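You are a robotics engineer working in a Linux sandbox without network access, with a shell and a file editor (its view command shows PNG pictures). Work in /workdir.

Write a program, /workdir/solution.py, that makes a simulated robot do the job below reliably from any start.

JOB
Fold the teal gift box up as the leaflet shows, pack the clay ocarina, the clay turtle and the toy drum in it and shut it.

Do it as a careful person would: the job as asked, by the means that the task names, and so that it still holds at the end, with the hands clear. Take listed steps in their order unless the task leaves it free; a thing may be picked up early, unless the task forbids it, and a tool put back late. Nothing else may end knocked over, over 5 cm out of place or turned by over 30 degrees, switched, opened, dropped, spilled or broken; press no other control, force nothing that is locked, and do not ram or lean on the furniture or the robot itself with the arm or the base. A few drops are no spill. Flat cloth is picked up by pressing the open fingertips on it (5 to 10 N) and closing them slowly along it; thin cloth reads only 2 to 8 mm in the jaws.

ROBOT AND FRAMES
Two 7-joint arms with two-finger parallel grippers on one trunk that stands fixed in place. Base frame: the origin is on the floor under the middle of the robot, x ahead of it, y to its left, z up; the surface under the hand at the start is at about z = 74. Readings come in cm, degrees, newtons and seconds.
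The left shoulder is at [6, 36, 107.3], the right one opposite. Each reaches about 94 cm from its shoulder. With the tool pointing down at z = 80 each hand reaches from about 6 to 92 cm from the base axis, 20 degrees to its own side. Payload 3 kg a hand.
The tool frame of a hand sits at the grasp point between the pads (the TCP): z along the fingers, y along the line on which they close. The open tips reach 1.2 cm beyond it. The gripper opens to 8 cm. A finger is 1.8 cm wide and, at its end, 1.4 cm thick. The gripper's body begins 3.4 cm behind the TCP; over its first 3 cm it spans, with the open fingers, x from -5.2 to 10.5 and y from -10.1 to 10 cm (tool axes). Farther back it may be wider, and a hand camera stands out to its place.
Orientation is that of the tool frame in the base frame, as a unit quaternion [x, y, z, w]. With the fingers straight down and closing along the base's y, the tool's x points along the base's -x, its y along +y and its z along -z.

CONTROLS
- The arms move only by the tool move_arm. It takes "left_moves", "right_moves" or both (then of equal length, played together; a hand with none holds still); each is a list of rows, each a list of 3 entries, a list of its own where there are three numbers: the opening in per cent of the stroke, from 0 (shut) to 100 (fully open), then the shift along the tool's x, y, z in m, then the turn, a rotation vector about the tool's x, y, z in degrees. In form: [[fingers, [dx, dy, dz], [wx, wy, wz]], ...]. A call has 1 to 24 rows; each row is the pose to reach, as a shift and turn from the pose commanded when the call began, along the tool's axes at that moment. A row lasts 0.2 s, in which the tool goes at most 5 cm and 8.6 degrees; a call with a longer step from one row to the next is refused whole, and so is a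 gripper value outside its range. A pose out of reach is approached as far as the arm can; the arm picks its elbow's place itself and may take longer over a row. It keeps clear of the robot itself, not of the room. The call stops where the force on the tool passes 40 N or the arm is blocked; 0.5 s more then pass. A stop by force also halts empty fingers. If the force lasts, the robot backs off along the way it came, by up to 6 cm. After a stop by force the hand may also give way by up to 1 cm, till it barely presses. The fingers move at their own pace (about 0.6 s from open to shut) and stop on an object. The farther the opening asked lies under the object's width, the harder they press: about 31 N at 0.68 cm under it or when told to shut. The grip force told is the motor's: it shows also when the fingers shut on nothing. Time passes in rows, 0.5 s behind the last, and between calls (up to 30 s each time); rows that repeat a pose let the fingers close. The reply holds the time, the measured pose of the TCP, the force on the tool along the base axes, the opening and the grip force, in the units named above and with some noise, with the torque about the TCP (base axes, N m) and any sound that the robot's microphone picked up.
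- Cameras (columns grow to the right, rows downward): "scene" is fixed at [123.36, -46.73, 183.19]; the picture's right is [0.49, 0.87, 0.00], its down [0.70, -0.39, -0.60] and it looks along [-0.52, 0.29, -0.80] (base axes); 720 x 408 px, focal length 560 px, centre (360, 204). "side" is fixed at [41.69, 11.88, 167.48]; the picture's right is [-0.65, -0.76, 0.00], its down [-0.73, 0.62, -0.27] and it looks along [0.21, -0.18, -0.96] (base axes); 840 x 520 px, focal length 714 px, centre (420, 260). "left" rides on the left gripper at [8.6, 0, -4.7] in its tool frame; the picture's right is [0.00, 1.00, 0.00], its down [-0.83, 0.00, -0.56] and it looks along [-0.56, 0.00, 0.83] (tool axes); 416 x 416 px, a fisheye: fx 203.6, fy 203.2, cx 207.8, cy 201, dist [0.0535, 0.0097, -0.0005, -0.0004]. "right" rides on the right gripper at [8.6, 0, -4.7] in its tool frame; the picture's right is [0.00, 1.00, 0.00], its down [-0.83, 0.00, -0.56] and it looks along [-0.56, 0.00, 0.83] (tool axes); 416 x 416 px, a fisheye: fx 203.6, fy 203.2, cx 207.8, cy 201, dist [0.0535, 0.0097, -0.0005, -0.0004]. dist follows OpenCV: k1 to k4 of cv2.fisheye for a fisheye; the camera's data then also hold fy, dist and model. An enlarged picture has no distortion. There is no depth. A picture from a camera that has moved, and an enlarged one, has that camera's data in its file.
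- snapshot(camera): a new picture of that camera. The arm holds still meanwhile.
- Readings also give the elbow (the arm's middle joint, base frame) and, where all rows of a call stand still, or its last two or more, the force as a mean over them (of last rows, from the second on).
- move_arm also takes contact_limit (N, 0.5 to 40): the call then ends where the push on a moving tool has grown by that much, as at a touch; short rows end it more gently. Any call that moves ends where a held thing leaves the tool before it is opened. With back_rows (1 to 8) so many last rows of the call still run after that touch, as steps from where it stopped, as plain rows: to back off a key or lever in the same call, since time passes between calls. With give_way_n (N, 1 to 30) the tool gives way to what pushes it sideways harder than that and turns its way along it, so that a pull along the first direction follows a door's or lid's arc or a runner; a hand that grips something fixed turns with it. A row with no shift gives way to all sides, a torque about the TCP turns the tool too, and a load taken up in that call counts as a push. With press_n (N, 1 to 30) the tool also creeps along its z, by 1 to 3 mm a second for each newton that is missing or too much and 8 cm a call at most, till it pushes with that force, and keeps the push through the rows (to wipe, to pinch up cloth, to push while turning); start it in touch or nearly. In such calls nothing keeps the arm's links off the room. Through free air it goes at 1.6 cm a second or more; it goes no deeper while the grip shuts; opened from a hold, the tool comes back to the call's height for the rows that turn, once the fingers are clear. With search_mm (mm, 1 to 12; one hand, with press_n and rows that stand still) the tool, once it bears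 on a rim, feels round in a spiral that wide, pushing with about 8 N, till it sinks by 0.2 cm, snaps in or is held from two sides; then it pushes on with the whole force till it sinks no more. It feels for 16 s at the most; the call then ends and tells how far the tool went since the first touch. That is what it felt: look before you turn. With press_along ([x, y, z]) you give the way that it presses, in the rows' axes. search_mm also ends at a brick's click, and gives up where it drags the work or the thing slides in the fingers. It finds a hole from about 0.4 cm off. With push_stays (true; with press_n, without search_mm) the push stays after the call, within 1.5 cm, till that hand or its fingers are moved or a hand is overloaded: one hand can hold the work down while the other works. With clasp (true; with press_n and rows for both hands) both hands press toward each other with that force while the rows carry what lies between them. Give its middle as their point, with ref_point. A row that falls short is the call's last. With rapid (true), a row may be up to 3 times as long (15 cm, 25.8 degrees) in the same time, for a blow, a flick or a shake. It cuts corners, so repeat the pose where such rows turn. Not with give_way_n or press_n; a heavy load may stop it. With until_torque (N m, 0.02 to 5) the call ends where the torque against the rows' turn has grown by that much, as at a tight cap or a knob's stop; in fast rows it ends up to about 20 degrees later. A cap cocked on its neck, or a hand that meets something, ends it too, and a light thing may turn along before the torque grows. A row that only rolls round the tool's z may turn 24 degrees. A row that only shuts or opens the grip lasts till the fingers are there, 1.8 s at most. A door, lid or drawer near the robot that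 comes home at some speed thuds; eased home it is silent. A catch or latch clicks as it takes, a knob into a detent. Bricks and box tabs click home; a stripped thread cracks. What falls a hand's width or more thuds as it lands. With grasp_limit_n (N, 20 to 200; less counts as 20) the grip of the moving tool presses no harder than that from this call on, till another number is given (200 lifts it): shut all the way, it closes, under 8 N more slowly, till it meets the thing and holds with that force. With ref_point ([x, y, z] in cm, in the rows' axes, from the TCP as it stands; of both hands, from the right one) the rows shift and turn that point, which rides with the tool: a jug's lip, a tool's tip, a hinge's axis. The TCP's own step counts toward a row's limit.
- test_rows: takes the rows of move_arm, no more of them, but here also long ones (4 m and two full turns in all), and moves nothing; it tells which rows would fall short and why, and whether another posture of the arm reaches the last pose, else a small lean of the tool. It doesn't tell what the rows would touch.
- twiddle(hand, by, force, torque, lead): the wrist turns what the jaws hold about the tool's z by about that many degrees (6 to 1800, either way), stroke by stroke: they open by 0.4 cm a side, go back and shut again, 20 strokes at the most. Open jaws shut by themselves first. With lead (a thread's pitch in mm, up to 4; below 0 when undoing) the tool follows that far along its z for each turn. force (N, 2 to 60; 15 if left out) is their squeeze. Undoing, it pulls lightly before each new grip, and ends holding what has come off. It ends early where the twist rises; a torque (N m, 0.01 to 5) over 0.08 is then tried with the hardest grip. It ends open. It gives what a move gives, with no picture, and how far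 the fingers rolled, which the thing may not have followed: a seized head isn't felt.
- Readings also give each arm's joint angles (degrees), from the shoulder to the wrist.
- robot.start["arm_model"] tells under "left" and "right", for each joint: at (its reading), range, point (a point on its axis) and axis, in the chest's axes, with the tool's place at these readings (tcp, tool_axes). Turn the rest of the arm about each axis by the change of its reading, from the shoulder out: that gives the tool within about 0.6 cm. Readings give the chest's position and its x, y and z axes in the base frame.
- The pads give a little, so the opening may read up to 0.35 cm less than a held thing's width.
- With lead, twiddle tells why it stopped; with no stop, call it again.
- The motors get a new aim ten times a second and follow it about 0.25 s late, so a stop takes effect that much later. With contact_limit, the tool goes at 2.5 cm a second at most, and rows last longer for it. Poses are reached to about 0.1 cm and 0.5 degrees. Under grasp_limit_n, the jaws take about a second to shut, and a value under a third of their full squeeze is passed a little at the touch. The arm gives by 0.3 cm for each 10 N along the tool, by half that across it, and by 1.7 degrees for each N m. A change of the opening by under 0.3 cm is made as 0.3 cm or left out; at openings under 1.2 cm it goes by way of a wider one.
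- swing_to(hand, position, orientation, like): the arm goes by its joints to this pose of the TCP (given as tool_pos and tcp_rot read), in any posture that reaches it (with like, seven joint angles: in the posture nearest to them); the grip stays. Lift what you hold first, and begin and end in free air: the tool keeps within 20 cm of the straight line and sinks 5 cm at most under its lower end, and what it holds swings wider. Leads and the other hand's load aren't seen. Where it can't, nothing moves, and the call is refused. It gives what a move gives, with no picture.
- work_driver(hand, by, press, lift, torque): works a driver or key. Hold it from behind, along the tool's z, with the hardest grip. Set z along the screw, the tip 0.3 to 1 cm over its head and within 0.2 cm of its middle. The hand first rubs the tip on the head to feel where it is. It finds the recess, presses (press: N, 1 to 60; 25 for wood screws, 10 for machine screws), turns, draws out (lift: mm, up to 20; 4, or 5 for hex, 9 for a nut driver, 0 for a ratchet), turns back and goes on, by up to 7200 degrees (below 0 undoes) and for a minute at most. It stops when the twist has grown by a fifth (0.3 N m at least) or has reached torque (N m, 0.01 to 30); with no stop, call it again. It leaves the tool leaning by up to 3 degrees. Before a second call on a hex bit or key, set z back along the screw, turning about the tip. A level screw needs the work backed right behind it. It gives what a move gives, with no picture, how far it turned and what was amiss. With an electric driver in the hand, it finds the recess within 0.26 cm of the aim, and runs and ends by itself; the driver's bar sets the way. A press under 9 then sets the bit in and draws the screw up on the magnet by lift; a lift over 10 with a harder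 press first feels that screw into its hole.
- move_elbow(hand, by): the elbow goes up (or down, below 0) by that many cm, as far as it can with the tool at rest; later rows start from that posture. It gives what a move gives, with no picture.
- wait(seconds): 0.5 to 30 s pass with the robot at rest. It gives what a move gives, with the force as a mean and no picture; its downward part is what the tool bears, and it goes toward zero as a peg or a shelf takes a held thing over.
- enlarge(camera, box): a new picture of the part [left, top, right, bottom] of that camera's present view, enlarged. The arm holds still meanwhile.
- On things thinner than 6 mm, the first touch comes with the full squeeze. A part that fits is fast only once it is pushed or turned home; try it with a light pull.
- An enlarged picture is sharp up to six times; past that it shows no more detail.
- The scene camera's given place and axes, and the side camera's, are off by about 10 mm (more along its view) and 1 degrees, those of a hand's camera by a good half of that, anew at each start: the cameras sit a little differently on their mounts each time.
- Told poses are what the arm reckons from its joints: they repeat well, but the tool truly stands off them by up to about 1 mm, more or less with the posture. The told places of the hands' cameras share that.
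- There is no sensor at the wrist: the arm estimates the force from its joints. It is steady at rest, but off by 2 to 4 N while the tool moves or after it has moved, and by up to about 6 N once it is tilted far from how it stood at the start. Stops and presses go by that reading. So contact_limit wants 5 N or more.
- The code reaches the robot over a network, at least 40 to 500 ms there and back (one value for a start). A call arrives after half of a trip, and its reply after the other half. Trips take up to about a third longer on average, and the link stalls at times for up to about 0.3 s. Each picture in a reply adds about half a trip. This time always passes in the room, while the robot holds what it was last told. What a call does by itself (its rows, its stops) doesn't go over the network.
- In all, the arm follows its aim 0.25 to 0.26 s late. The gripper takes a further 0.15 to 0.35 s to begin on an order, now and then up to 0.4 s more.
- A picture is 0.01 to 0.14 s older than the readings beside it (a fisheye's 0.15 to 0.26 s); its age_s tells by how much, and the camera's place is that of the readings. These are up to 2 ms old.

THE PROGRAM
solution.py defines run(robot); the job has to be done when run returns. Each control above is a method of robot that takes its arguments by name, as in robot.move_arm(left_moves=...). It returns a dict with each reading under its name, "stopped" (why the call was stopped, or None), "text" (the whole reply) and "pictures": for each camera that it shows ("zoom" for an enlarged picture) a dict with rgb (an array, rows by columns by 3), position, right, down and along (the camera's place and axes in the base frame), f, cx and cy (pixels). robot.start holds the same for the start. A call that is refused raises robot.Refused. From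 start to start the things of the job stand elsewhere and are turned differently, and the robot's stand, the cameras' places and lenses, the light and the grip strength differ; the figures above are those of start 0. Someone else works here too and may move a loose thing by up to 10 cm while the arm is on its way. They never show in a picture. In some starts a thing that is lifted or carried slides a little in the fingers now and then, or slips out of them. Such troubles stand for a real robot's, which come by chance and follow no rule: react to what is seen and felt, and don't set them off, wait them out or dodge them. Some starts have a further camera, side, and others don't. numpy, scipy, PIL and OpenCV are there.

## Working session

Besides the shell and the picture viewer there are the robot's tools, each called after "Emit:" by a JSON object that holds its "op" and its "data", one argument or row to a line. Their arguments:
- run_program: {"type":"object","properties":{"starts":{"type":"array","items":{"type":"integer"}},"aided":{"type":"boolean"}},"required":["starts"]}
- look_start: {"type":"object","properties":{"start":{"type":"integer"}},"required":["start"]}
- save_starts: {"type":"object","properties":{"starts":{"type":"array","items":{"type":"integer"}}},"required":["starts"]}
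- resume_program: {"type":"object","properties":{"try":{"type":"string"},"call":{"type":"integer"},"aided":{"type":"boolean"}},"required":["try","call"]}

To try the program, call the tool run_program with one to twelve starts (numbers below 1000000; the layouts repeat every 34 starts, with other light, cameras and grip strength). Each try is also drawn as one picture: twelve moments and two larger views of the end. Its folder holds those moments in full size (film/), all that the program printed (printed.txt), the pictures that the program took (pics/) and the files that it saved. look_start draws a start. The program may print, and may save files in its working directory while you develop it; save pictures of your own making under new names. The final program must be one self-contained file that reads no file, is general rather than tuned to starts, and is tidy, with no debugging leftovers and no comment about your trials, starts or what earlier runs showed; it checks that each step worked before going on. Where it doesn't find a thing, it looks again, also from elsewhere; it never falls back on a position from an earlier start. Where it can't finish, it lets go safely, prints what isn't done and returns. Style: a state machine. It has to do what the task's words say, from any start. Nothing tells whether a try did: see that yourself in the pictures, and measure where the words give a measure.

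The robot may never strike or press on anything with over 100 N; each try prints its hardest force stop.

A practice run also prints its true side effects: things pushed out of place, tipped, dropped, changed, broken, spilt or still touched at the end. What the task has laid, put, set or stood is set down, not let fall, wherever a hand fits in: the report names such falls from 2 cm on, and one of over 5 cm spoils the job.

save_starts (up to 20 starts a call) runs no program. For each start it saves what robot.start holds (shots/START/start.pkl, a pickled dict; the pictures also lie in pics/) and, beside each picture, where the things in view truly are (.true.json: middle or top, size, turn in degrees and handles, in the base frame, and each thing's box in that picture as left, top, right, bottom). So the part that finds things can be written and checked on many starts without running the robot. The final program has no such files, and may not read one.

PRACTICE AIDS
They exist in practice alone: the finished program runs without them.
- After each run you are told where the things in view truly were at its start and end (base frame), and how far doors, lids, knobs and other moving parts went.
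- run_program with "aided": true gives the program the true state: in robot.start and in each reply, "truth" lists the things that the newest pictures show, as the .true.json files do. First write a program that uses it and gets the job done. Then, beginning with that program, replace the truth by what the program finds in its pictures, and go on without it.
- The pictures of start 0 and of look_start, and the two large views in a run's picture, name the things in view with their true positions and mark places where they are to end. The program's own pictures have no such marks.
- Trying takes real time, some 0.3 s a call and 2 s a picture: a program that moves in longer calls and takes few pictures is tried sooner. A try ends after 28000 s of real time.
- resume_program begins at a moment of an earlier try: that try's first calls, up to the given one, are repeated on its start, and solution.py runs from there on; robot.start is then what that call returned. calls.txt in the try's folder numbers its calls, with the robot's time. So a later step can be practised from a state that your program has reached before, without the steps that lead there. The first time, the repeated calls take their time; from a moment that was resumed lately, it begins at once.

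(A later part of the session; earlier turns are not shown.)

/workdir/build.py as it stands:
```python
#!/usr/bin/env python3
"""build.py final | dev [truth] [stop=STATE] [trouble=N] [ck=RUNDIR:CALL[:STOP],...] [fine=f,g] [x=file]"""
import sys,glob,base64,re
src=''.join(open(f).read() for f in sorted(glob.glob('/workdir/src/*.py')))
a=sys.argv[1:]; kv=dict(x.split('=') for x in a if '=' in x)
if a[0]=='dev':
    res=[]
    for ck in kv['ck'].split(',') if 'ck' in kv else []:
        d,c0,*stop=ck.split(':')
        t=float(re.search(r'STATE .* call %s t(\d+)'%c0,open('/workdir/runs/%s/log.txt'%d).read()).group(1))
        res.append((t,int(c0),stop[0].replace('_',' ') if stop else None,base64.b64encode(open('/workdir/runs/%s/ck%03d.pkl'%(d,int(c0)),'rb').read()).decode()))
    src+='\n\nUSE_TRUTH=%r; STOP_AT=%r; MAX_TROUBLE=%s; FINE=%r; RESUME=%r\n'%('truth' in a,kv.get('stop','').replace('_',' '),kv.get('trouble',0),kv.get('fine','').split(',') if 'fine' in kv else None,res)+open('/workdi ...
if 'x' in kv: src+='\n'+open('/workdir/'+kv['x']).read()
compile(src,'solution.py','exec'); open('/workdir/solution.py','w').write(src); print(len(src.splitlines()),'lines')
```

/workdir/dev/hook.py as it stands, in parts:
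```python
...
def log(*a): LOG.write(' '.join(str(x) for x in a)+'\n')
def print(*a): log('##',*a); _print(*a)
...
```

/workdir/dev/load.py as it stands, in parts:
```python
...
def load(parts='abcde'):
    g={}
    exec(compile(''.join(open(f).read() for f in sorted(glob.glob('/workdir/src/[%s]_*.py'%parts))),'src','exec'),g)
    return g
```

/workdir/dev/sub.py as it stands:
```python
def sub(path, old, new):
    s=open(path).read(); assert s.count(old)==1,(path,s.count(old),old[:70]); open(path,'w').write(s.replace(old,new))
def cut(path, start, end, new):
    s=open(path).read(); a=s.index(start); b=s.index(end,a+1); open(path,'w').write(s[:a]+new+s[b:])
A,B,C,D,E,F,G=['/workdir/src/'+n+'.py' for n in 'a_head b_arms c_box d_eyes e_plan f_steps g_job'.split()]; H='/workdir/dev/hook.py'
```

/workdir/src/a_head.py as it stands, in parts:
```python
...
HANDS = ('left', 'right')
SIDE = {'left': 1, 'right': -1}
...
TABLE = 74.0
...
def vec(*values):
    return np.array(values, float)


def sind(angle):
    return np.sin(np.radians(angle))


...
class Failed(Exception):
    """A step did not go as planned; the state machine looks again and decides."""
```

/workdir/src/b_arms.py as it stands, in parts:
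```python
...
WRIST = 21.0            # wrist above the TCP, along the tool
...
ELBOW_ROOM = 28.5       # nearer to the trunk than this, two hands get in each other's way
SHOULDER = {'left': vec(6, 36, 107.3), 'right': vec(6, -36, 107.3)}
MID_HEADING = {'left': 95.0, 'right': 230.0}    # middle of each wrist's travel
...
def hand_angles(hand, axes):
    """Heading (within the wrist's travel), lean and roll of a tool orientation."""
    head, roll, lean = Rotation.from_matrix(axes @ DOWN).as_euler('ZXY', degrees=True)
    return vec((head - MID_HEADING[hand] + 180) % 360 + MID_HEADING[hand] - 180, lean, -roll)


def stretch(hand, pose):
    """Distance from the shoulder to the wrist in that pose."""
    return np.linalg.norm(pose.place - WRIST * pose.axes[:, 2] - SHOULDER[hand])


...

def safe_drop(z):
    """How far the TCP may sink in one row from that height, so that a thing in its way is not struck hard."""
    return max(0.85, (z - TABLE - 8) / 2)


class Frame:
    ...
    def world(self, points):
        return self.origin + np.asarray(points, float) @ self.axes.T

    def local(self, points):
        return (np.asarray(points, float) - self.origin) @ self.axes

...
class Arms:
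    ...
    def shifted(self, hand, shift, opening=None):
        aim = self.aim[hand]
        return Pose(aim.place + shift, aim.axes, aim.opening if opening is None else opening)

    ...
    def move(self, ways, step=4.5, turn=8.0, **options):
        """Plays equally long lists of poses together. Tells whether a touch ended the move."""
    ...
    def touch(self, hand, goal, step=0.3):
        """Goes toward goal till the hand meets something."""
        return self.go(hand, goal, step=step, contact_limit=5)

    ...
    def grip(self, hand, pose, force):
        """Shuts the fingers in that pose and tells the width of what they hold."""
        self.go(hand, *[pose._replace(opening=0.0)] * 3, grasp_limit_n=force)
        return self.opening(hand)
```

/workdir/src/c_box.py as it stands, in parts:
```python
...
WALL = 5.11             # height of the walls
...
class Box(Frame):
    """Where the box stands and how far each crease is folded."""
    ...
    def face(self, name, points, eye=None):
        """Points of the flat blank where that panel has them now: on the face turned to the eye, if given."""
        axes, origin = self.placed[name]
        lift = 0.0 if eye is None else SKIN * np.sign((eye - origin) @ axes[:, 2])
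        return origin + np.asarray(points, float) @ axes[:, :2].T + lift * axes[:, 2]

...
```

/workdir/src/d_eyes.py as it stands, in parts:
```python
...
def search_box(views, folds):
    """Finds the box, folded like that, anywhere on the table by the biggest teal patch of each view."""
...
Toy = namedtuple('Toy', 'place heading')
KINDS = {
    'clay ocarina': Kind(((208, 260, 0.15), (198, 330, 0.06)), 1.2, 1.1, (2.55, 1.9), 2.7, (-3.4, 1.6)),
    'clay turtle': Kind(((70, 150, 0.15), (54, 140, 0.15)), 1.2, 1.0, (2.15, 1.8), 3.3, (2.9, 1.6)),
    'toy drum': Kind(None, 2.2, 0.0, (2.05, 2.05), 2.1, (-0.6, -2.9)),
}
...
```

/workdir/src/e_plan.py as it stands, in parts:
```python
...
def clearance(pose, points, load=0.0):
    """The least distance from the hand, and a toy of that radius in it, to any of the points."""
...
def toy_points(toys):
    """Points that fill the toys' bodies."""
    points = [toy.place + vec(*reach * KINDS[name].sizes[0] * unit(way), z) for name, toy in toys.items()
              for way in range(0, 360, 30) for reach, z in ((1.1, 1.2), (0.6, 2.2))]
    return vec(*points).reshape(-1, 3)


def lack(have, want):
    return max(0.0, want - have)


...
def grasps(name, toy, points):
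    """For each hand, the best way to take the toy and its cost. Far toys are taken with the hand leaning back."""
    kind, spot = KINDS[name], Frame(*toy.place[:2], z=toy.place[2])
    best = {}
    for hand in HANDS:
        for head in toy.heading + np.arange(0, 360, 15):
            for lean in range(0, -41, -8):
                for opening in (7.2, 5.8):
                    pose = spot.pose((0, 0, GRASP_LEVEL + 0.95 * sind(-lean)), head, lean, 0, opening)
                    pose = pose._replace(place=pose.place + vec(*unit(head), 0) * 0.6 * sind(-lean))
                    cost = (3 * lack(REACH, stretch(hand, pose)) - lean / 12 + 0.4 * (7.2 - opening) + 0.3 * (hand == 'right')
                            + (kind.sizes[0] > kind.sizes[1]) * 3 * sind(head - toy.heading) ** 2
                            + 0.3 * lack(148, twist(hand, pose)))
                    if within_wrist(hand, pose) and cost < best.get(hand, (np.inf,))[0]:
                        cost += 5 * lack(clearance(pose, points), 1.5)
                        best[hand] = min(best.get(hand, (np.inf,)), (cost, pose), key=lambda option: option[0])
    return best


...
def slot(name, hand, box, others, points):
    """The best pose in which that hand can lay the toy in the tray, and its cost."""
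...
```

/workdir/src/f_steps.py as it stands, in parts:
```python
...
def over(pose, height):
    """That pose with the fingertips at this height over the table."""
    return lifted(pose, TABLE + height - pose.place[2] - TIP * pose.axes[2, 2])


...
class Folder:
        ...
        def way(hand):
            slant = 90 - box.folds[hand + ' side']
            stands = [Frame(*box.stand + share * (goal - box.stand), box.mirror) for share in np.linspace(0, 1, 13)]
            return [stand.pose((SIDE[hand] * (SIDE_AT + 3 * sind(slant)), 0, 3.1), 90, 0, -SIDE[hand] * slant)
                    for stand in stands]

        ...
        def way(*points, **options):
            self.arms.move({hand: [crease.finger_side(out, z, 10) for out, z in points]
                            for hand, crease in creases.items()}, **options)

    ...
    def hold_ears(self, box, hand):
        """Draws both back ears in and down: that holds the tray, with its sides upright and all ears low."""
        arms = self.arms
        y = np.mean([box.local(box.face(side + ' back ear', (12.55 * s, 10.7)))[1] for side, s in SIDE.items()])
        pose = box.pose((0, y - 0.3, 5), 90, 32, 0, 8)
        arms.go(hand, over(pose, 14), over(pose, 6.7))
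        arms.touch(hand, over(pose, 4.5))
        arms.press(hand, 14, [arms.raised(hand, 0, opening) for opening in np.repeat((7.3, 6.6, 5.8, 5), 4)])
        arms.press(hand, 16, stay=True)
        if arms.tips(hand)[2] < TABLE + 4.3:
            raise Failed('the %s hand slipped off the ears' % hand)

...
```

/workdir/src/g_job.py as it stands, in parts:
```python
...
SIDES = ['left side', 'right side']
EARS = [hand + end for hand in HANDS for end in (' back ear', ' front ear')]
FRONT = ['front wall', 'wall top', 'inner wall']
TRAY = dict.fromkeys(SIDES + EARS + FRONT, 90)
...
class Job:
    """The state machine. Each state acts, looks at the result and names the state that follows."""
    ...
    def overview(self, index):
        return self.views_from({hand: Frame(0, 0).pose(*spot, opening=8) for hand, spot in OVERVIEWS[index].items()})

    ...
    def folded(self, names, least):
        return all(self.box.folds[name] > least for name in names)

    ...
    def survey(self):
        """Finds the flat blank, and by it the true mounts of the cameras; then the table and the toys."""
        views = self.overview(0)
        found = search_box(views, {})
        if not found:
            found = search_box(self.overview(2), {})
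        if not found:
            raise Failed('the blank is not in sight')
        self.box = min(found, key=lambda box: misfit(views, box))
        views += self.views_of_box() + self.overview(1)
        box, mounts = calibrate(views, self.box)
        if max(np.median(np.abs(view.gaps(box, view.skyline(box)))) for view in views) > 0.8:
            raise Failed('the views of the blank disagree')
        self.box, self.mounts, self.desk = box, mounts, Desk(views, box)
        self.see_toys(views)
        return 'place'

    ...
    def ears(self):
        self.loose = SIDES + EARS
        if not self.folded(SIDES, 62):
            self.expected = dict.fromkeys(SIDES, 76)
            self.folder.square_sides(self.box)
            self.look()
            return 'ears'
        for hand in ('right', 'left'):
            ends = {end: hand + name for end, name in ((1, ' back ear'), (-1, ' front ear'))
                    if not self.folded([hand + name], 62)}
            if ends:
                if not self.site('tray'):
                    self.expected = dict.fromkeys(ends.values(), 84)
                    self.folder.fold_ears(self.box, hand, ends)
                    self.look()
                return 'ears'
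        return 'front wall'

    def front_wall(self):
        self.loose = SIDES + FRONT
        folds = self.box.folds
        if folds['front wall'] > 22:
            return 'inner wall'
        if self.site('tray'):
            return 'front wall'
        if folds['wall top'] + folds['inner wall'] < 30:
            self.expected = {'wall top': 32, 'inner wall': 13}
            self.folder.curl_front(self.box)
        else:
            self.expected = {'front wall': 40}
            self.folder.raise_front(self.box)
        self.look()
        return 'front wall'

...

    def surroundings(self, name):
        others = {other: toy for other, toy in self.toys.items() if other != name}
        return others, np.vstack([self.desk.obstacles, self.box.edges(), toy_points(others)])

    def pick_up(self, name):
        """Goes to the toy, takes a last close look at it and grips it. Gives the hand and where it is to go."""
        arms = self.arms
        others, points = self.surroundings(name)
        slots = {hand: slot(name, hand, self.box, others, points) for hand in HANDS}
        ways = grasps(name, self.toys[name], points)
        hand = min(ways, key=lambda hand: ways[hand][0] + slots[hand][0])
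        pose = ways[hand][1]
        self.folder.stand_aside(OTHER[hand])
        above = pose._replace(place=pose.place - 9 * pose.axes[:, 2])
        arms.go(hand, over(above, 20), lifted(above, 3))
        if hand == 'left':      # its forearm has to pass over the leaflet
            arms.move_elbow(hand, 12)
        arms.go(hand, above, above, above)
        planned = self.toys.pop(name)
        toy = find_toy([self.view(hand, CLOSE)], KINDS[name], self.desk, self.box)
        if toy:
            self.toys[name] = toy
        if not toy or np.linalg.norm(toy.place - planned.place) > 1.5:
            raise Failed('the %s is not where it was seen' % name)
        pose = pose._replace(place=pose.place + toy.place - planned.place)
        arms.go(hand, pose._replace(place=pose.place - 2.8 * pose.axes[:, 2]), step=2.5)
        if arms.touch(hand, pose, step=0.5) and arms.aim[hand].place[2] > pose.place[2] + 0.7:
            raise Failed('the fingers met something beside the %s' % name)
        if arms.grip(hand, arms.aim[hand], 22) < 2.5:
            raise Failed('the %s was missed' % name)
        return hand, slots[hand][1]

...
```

```bash
cd /workdir
PYTHONPATH=dev python3 - <<'E'
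from sub import *
sub(B,'''def safe_drop(z):''','''def forearm_end(hand, pose):
    """The forearm ends beside the wrist, toward the shoulder."""
    along = pose.axes[:, 2]
    wrist = pose.place - WRIST * along
    toward = np.cross(np.cross(along, SHOULDER[hand] - wrist), along)
    return wrist + 8.8 * toward / np.linalg.norm(toward)


def safe_drop(z):''')
sub(E,'''                        cost += 5 * lack(clearance(pose, points), 1.5)
''','''                        cost += 5 * lack(clearance(pose, points), 1.5)
                        cost += 3 * lack(np.linalg.norm(points - forearm_end(hand, pose), axis=1).min(), FOREARM_ROOM)
''')
sub(B,'''SHOULDER = {''','''FOREARM_ROOM = 12.5     # from the middle of the forearm's end to anything beside it
SHOULDER = {''')
sub(E,"(kind.sizes[0] > kind.sizes[1]) * 3 * sind(head - toy.heading) ** 2","(kind.sizes[0] > kind.sizes[1]) * 4 * sind(head - toy.heading) ** 2")
sub(F,'''        y = np.mean([box.local(box.face(side + ' back ear', (12.55 * s, 10.7)))[1] for side, s in SIDE.items()])
        pose = box.pose((0, y - 0.3, 5), 90, 32, 0, 8)
''','''        pose = box.pose((0, 6.85, 5), 90, 32, 0, 8)
''')
sub(G,'''        views = self.overview(0)
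        found = search_box(views, {})
''','''        self.arms.move({hand: [over(self.arms.aim[hand], 33)] for hand in HANDS})     # clear of the leaflet's top
        views = self.overview(0)
        found = search_box(views, {})
''')
sub(G,'''                    if not self.folded([hand + name], 62)}''','''                    if not self.folded([hand + name], 72)}''')
sub(G,'''        self.loose = SIDES + FRONT
        if self.folded(['front wall'], 80):
            return 'tabs'
''','''        self.loose = SIDES + FRONT + BACK_EARS
        if self.folded(['front wall'], 80):
            return 'tabs'
        if not self.folded(BACK_EARS, 72):
            return 'ears'
''')
sub(G,'''EARS = [hand + end for hand in HANDS for end in (' back ear', ' front ear')]
''','''BACK_EARS = ['left back ear', 'right back ear']
EARS = BACK_EARS + ['left front ear', 'right front ear']
''')
sub(G,'''    def surroundings(self, name):
        others = {other: toy for other, toy in self.toys.items() if other != name}
        return others, np.vstack([self.desk.obstacles, self.box.edges(), toy_points(others)])
''','''    def surroundings(self, name, spare=0.0):
        """The other toys, and points of all that is in the way. The tray's rim counts as lower by spare."""
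        others, edges = {other: toy for other, toy in self.toys.items() if other != name}, self.box.edges()
        edges[:, 2] -= spare * (edges[:, 2] < TABLE + WALL + 0.5)
        return others, np.vstack([self.desk.obstacles, edges, toy_points(others)])
''')
sub(G,'''        ways = grasps(name, self.toys[name], points)
''','''        ways = grasps(name, self.toys[name], self.surroundings(name, spare=1.5)[1])     # the palm may come down on it
''')
sub(G,'''        if arms.grip(hand, arms.aim[hand], 22) < 2.5:
            raise Failed('the %s was missed' % name)
''','''        width = arms.grip(hand, arms.aim[hand], 22)
        if width < 2.5:
            raise Failed('the %s was missed' % name)
        if width > 2 * KINDS[name].sizes[1] + 1.3:
            arms.touch(hand, arms.shifted(hand, vec(0, -4, 0.2)), step=0.5)
            raise Failed('the %s was held by its ends only, and has been drawn clear for a better grip' % name)
''')
E
./build.py final; cd dev; cat > p3.py <<'E'
from v1 import *
import glob,re
from types import SimpleNamespace as NS
for r in sorted(sum((glob.glob('/workdir/runs/%s_*'%a) for a in sys.argv[1:]),[])):
    m=re.search(r'STATE pack call (\d+)',open(r+'/log.txt').read())
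    if not m: continue
    c=pickle.load(open(r+'/ck%03d.pkl'%int(m.group(1)),'rb'))
    J=Job.__new__(Job); J.box=b=Box(*c['stand'],c['folds']); J.desk=NS(**c['desk']); J.toys={n:Toy(*t) for n,t in c['toys'].items()}; o='%s'%(int(r.split('start')[1])%34)
    for n in KINDS:
        others,pts=J.surroundings(n); p2=J.surroundings(n,1.5)[1]
        G=grasps(n,J.toys[n],p2); SL={h:slot(n,h,b,others,pts) for h in G}; h=min(G,key=lambda h:G[h][0]+SL[h][0]); P=G[h][1]
        a=hand_angles(h,P.axes); p=b.local(SL[h][1].place); off=abs((a[0]-J.toys[n].heading+90)%180-90)
        o+=' |%s%.0f o%.0f c%.0f w%.1f k%.1f s%.0f'%(h[0],a[1],off*(n!='toy drum'),G[h][0],np.linalg.norm(J.desk.obstacles-forearm_end(h,P),axis=1).min(),clearance(P,p2),stretch(h,P)) if G[h][0]>2 or off>40 and 'tur' in n else ' |%s'%h[0]; J.toys[n]=Toy(b.world((*p[:2],0.3)),0)
    print(o)
E
python3 p3.py 065 068 075 079
```

```text
1665 linesTraceback (most recent call last):
  File "/workdir/dev/p3.py", line 8, in <module>
    J=Job.__new__(Job); J.box=b=Box(*c['stand'],c['folds']); J.desk=NS(**c['desk']); J.toys={n:Toy(*t) for n,t in c['toys'].items()}; o='%s'%(int(r.split('start')[1])%34)
      ^^^
NameError: name 'Job' is not defined
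```

```bash
cd /workdir; ls; wc -l src/*; cat dev/p3.py; cat dev/load.py; cat build.py
```

```text
build.py
dev
geo0.py
last.sh
lg.sh
lo.sh
mont.py
ov.sh
pics
qq.sh
runs
shots
show0.py
solution.py
src
start0
v
   46 src/a_head.py
  242 src/b_arms.py
   93 src/c_box.py
  254 src/d_eyes.py
  179 src/e_plan.py
  482 src/f_steps.py
  369 src/g_job.py
 1665 total
from v1 import *
import glob,re
from types import SimpleNamespace as NS
for r in sorted(sum((glob.glob('/workdir/runs/%s_*'%a) for a in sys.argv[1:]),[])):
    m=re.search(r'STATE pack call (\d+)',open(r+'/log.txt').read())
    if not m: continue
    c=pickle.load(open(r+'/ck%03d.pkl'%int(m.group(1)),'rb'))
    J=Job.__new__(Job); J.box=b=Box(*c['stand'],c['folds']); J.desk=NS(**c['desk']); J.toys={n:Toy(*t) for n,t in c['toys'].items()}; o='%s'%(int(r.split('start')[1])%34)
    for n in KINDS:
        others,pts=J.surroundings(n); p2=J.surroundings(n,1.5)[1]
        G=grasps(n,J.toys[n],p2); SL={h:slot(n,h,b,others,pts) for h in G}; h=min(G,key=lambda h:G[h][0]+SL[h][0]); P=G[h][1]
        a=hand_angles(h,P.axes); p=b.local(SL[h][1].place); off=abs((a[0]-J.toys[n].heading+90)%180-90)
        o+=' |%s%.0f o%.0f c%.0f w%.1f k%.1f s%.0f'%(h[0],a[1],off*(n!='toy drum'),G[h][0],np.linalg.norm(J.desk.obstacles-forearm_end(h,P),axis=1).min(),clearance(P,p2),stretch(h,P)) if G[h][0]>2 or off>40 and 'tur' in n else ' |%s'%h[0]; J.toys[n]=Toy(b.world((*p[:2],0.3)),0)
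    print(o)
import glob
def load(parts='abcde'):
    g={}
    exec(compile(''.join(open(f).read() for f in sorted(glob.glob('/workdir/src/[%s]_*.py'%parts))),'src','exec'),g)
    return g
#!/usr/bin/env python3
"""build.py final | dev [truth] [stop=STATE] [trouble=N] [ck=RUNDIR:CALL[:STOP],...] [fine=f,g] [x=file]"""
import sys,glob,base64,re
src=''.join(open(f).read() for f in sorted(glob.glob('/workdir/src/*.py')))
a=sys.argv[1:]; kv=dict(x.split('=') for x in a if '=' in x)
if a[0]=='dev':
    res=[]
    for ck in kv['ck'].split(',') if 'ck' in kv else []:
        d,c0,*stop=ck.split(':')
        t=float(re.search(r'STATE .* call %s t(\d+)'%c0,open('/workdir/runs/%s/log.txt'%d).read()).group(1))
        res.append((t,int(c0),stop[0].replace('_',' ') if stop else None,base64.b64encode(open('/workdir/runs/%s/ck%03d.pkl'%(d,int(c0)),'rb').read()).decode()))
    src+='\n\nUSE_TRUTH=%r; STOP_AT=%r; MAX_TROUBLE=%s; FINE=%r; RESUME=%r\n'%('truth' in a,kv.get('stop','').replace('_',' '),kv.get('trouble',0),kv.get('fine','').split(',') if 'fine' in kv else None,res)+open('/workdir/dev/hook.py').read()
if 'x' in kv: src+='\n'+open('/workdir/'+kv['x']).read()
compile(src,'solution.py','exec'); open('/workdir/solution.py','w').write(src); print(len(src.splitlines()),'lines')
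```

```bash
cd /workdir; cat src/g_job.py
```

```text
# ---------------------------------------------------------------- the job

WIDE, CLOSE = [53, 46, 363, 356], [128, 116, 288, 276]      # parts of a hand camera's picture
SIDES = ['left side', 'right side']
BACK_EARS = ['left back ear', 'right back ear']
EARS = BACK_EARS + ['left front ear', 'right front ear']
FRONT = ['front wall', 'wall top', 'inner wall']
TRAY = dict.fromkeys(SIDES + EARS + FRONT, 90)
TOP = ['back wall', 'lid', 'flap', 'left wing', 'right wing']
OVERVIEWS = [{'left': ((62, 15, 30), 180, -34), 'right': ((59, -15, 30), 180, -34)},
             {'left': ((64, 8, 29), 0, 0), 'right': ((67, -24, 29), 0, 0)},
             {'left': ((70, 12, 30), 90, -10), 'right': ((70, -18, 30), 270, 10)}]


class Job:
    """The state machine. Each state acts, looks at the result and names the state that follows."""

    def __init__(self, robot):
        self.robot = robot
        self.arms = Arms(robot)
        self.folder = Folder(self.arms)
        self.mounts = {hand: np.zeros(6) for hand in HANDS}
        self.box = self.desk = None
        self.toys = {}
        self.loose = []         # creases that may have moved since the last look
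        self.expected = {}      # where the step under way should leave them

    # -- looking

    def view(self, hand, part=WIDE):
        picture = self.robot.enlarge(camera=hand, box=part)['pictures']['zoom']
        view = View(hand, picture, self.arms.measured(hand).axes)
        view.mount(self.mounts[hand])
        return view

    def rise(self):
        """Takes both hands up and a little apart, clear of the box."""
        arms = self.arms
        low = TABLE + 16 - min(arms.tips(hand)[2] for hand in HANDS)
        if low > 1:
            heights = {hand: np.clip(TABLE + 30 - arms.tips(hand)[2], 0, low) for hand in HANDS}
            arms.move({hand: [arms.shifted(hand, height * vec(0, 0.25 * SIDE[hand], 1))] for hand, height in heights.items()})

    def views_from(self, poses):
        self.rise()
        self.arms.move({hand: [pose] * 3 for hand, pose in poses.items()})
        self.arms.set_elbows(ELBOWS_UP)
        return [self.view(hand) for hand in HANDS]

    def overview(self, index):
        return self.views_from({hand: Frame(0, 0).pose(*spot, opening=8) for hand, spot in OVERVIEWS[index].items()})

    def views_of_box(self):
        span = self.box.local(self.box.refolded(self.expected).edges())[:, 1]
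        return self.views_from({hand: self.box.pose((15 * SIDE[hand], (span.min() + span.max()) / 2, 28),
                                                    outward(hand), opening=8) for hand in HANDS})

    def match(self, views):
        """The box that explains these views best, starting from what was last seen and what was expected."""
        guesses = [self.box.refolded(self.expected), self.box][:2 if self.expected else 1]
        best = min((fit_box(views, guess, self.loose) for guess in guesses), key=lambda box: misfit(views, box))
        if misfit(views, best) > 0.06:
            found = [fit_box(views, box, self.loose) for guess in guesses for box in search_box(views, guess.folds)]
            best = min([best, *found], key=lambda box: misfit(views, box))
        return best

    def look(self):
        """Finds the box and the toys anew. A box that has moved far is looked at again from its new place."""
        for attempt in range(4):
            views = self.views_of_box() if attempt != 2 else self.overview(0)
            found = self.match(views)
            good = misfit(views, found) < 0.2
            moved = np.linalg.norm((found.origin - self.box.origin))
            if good:
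                self.move_box(found)
                self.expected = {}
                self.see_toys(views)
                if moved < 5 and attempt != 2:
                    return
        raise Failed('the box is not to be made out')

    def move_box(self, box):
        """Notes where the box is now, and with it the toys that are packed."""
        old, new = Frame(*self.box.stand), Frame(*box.stand)
        for name in KINDS.keys() - self.unpacked():
            place, heading = self.toys[name]
            self.toys[name] = Toy(new.world(old.local(place)), heading + box.stand[2] - self.box.stand[2])
        self.box = box

    def see_toys(self, views):
        """Notes where the toys are; one that these views don't show keeps its place."""
        seen = {name: find_toy(views, kind, self.desk, self.box) for name, kind in KINDS.items()}
        self.toys.update({name: toy for name, toy in seen.items() if toy})
        return [name for name, toy in seen.items() if toy]

    def folded(self, names, least):
        return all(self.box.folds[name] > least for name in names)

    # -- states

    def survey(self):
        """Finds the flat blank, and by it the true mounts of the cameras; then the table and the toys."""
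        self.arms.move({hand: [over(self.arms.aim[hand], 33)] for hand in HANDS})     # clear of the leaflet's top
        views = self.overview(0)
        found = search_box(views, {})
        if not found:
            found = search_box(self.overview(2), {})
        if not found:
            raise Failed('the blank is not in sight')
        self.box = min(found, key=lambda box: misfit(views, box))
        views += self.views_of_box() + self.overview(1)
        box, mounts = calibrate(views, self.box)
        if max(np.median(np.abs(view.gaps(box, view.skyline(box)))) for view in views) > 0.8:
            raise Failed('the views of the blank disagree')
        self.box, self.mounts, self.desk = box, mounts, Desk(views, box)
        self.see_toys(views)
        return 'place'

    def site(self, phase, always=False):
        """Slides the box if the phase can't well be done where it stands. Tells whether it did."""
        loose_toys = {name: toy for name, toy in self.toys.items() if name in self.unpacked()}
        siting = Siting(self.box, phase, self.desk, loose_toys)
        trouble = siting.trouble(self.box.stand, phase) + lack(6, abs(self.box.stand[2] - siting.yaw))
        if trouble < 1.2 and not always:
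            return False
        goal = siting.best()
        if np.abs(goal - self.box.stand).max() < 1.5 or not always and siting.trouble(goal, phase) > trouble - 0.8:
            return False
        self.folder.slide(self.box, goal)
        self.move_box(Box(*goal, self.box.folds))
        self.look()
        return True

    def place(self):
        return 'place' if self.site('tray', always=True) and self.site('tray') else 'sides'

    def sides(self):
        self.loose = SIDES
        hands = [hand for hand in ('right', 'left') if not self.folded([hand + ' side'], 73)]
        if not hands:
            return 'ears'
        if not self.site('tray'):
            self.expected = {hands[0] + ' side': 82}
            self.folder.fold_side(self.box, hands[0])
            self.look()
        return 'sides'

    def ears(self):
        self.loose = SIDES + EARS
        if not self.folded(SIDES, 62):
            self.expected = dict.fromkeys(SIDES, 76)
            self.folder.square_sides(self.box)
            self.look()
            return 'ears'
        for hand in ('right', 'left'):
            ends = {end: hand + name for end, name in ((1, ' back ear'), (-1, ' front ear'))
                    if not self.folded([hand + name], 72)}
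            if ends:
                if not self.site('tray'):
                    self.expected = dict.fromkeys(ends.values(), 84)
                    self.folder.fold_ears(self.box, hand, ends)
                    self.look()
                return 'ears'
        return 'front wall'

    def front_wall(self):
        self.loose = SIDES + FRONT
        folds = self.box.folds
        if folds['front wall'] > 22:
            return 'inner wall'
        if self.site('tray'):
            return 'front wall'
        if folds['wall top'] + folds['inner wall'] < 30:
            self.expected = {'wall top': 32, 'inner wall': 13}
            self.folder.curl_front(self.box)
        else:
            self.expected = {'front wall': 40}
            self.folder.raise_front(self.box)
        self.look()
        return 'front wall'

    def inner_wall(self):
        self.loose = SIDES + FRONT + BACK_EARS
        if self.folded(['front wall'], 80):
            return 'tabs'
        if not self.folded(BACK_EARS, 72):
            return 'ears'
        if not self.site('tray'):
            self.expected, self.arms.clicks = TRAY, 0
            self.folder.tuck_front(self.box)
            self.look()
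        return 'inner wall'

    def tabs(self):
        """The wall may stand wedged though its tabs are not in their slots: only their click tells."""
        if not self.folded(['front wall'], 80):
            return 'inner wall'
        if self.arms.clicks:
            self.box = self.box.refolded(TRAY)
            return 'back wall'
        self.expected = {'front wall': 52, 'wall top': 54, 'inner wall': 55}
        self.folder.reseat_tabs(self.box)
        self.look()
        return 'tabs'

    def back_wall(self):
        self.loose = TOP
        if self.folded(['back wall'], 12) and self.folded(['flap'], 36):
            return 'wings'
        if self.site('lid'):
            return 'back wall'
        if not self.folded(['flap'], 22):
            self.expected = {'flap': 50}
            self.folder.bend_flap(self.box)
        else:
            self.expected = {'back wall': 23, 'lid': 8, 'flap': 46}
            self.folder.raise_back(self.box)
        self.look()
        return 'back wall'

    def wings(self):
        hands = [hand for hand in HANDS if not self.folded([hand + ' wing'], 89)]
        if not hands:
            return 'pack'
        if not self.site('lid'):
            self.expected = {hands[0] + ' wing': 93}
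            self.folder.fold_wing(self.box, hands[0])
            self.look()
        return 'wings'

    def unpacked(self):
        return [name for name in KINDS if name not in self.toys or not stowed(name, self.toys[name], self.box, 0.4)]

    def pack(self):
        if not self.unpacked():
            return 'shut'
        name = self.unpacked()[0]
        if name not in self.toys:
            if not any(name in self.see_toys(self.overview(index)) for index in range(len(OVERVIEWS))):
                raise Failed('the %s is not in sight' % name)
        else:
            self.lay_in(name, *self.pick_up(name))
            self.look()
        return 'pack'

    def surroundings(self, name, spare=0.0):
        """The other toys, and points of all that is in the way. The tray's rim counts as lower by spare."""
        others, edges = {other: toy for other, toy in self.toys.items() if other != name}, self.box.edges()
        edges[:, 2] -= spare * (edges[:, 2] < TABLE + WALL + 0.5)
        return others, np.vstack([self.desk.obstacles, edges, toy_points(others)])

    def pick_up(self, name):
        """Goes to the toy, takes a last close look at it and grips it. Gives the hand and where it is to go."""
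        arms = self.arms
        others, points = self.surroundings(name)
        slots = {hand: slot(name, hand, self.box, others, points) for hand in HANDS}
        ways = grasps(name, self.toys[name], self.surroundings(name, spare=1.5)[1])     # the palm may come down on it
        hand = min(ways, key=lambda hand: ways[hand][0] + slots[hand][0])
        pose = ways[hand][1]
        self.folder.stand_aside(OTHER[hand])
        above = pose._replace(place=pose.place - 9 * pose.axes[:, 2])
        arms.go(hand, over(above, 20), lifted(above, 3))
        if hand == 'left':      # its forearm has to pass over the leaflet
            arms.move_elbow(hand, 12)
        arms.go(hand, above, above, above)
        planned = self.toys.pop(name)
        toy = find_toy([self.view(hand, CLOSE)], KINDS[name], self.desk, self.box)
        if toy:
            self.toys[name] = toy
        if not toy or np.linalg.norm(toy.place - planned.place) > 1.5:
            raise Failed('the %s is not where it was seen' % name)
        pose = pose._replace(place=pose.place + toy.place - planned.place)
        arms.go(hand, pose._replace(place=pose.place - 2.8 * pose.axes[:, 2]), step=2.5)
        if arms.touch(hand, pose, step=0.5) and arms.aim[hand].place[2] > pose.place[2] + 0.7:
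            raise Failed('the fingers met something beside the %s' % name)
        width = arms.grip(hand, arms.aim[hand], 22)
        if width < 2.5:
            raise Failed('the %s was missed' % name)
        if width > 2 * KINDS[name].sizes[1] + 1.3:
            arms.touch(hand, arms.shifted(hand, vec(0, -4, 0.2)), step=0.5)
            raise Failed('the %s was held by its ends only, and has been drawn clear for a better grip' % name)
        return hand, slots[hand][1]

    def lay_in(self, name, hand, goal):
        arms, width = self.arms, self.arms.opening(hand)
        _, points = self.surroundings(name)
        start = arms.aim[hand]
        rolling = 2.4 * start.axes[2, 0]    # a toy that was taken at a slant lands tilted and rolls back
        goal = Pose(goal.place + rolling * goal.axes[:, 0], goal.axes, 0.0)
        for height in np.arange(7.5, 18, 1.5):
            way = [over(start, height), over(goal, height)]
            if all(clearance(pose._replace(opening=width), points, KINDS[name].radius) > 1
                   for pose in arms.between(hand, *way)):
                break
        del self.toys[name]
        for poses, step in ((way, 2.5), ([lifted(goal, 1.5)], 1.5)):
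            arms.go(hand, *poses, step=step, turn=7)
            if not arms.holds_toy(hand):
                raise Failed('the %s has slipped out' % name)
        arms.touch(hand, lifted(goal, -0.6), step=0.25)
        arms.go(hand, *[arms.aim[hand]._replace(opening=min(8.0, arms.opening(hand) + 0.9))] * 4)
        arms.go(hand, arms.raised(hand, 6), step=1.5)

    def shut(self):
        """The lid springs back to well under 160 degrees unless its flap is in."""
        slope = self.box.lid_slope()
        if slope > 178:
            return 'done'
        if slope < 110 and self.site('shut'):
            return 'shut'
        if slope < 160:
            self.expected = {'back wall': 65, 'lid': 22}    # where a lid that is let go on its way comes to rest
            self.folder.swing_lid(self.box)
            views, ajar = [self.view(roles(self.box)[0])], self.box.refolded(AJAR)
            if misfit(views, ajar) > misfit(views, ajar.refolded({'back wall': 25, 'lid': 0})):
                raise Failed('the lid did not follow the finger')
            self.box = ajar
            self.folder.tuck_flap(self.box)
        self.expected = {'back wall': 88, 'lid': 93, 'flap': 90}
        self.folder.press_lid(self.box)
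        self.look()
        return 'shut'

    # -- running

    def let_go(self):
        """After a mishap: sets down what is carried, frees the hands that grip and then lifts both clear."""
        arms = self.arms

        def free(hand):
            if arms.holds_toy(hand):
                arms.touch(hand, over(arms.aim[hand], GRASP_LEVEL), step=0.5)
            if arms.grips(hand):
                arms.go(hand, *[arms.raised(hand, 0, min(8.0, arms.opening(hand) + 1))] * 3)
            arms.go(hand, arms.raised(hand, 3), step=1)

        for action in (*[partial(free, hand) for hand in sorted(HANDS, key=arms.grips, reverse=True)],
                       self.rise, arms.unwind):
            try:
                action()
            except (Failed, self.robot.Refused) as error:
                print('While letting go:', error)

    def run(self, state='survey'):
        visits = Counter()
        while state != 'done':
            visits[state] += 1
            if visits[state] > VISITS[state]:
                self.let_go()
                print('Not done:', ', '.join(list(VISITS)[list(VISITS).index(state):]))
                return
            try:
                if self.arms.upset and self.desk:
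                    self.look()
                self.arms.upset = False
                state = getattr(self, state.replace(' ', '_'))()
            except (Failed, self.robot.Refused) as error:
                print('Trouble with %s: %s' % (state, error))
                self.let_go()
                self.arms.upset = True
        print('The box is folded, packed and shut.')


VISITS = {'survey': 4, 'place': 4, 'sides': 9, 'ears': 8, 'front wall': 8, 'inner wall': 8, 'tabs': 6, 'back wall': 9,
          'wings': 7, 'pack': 14, 'shut': 9}


def run(robot):
    Job(robot).run()
```

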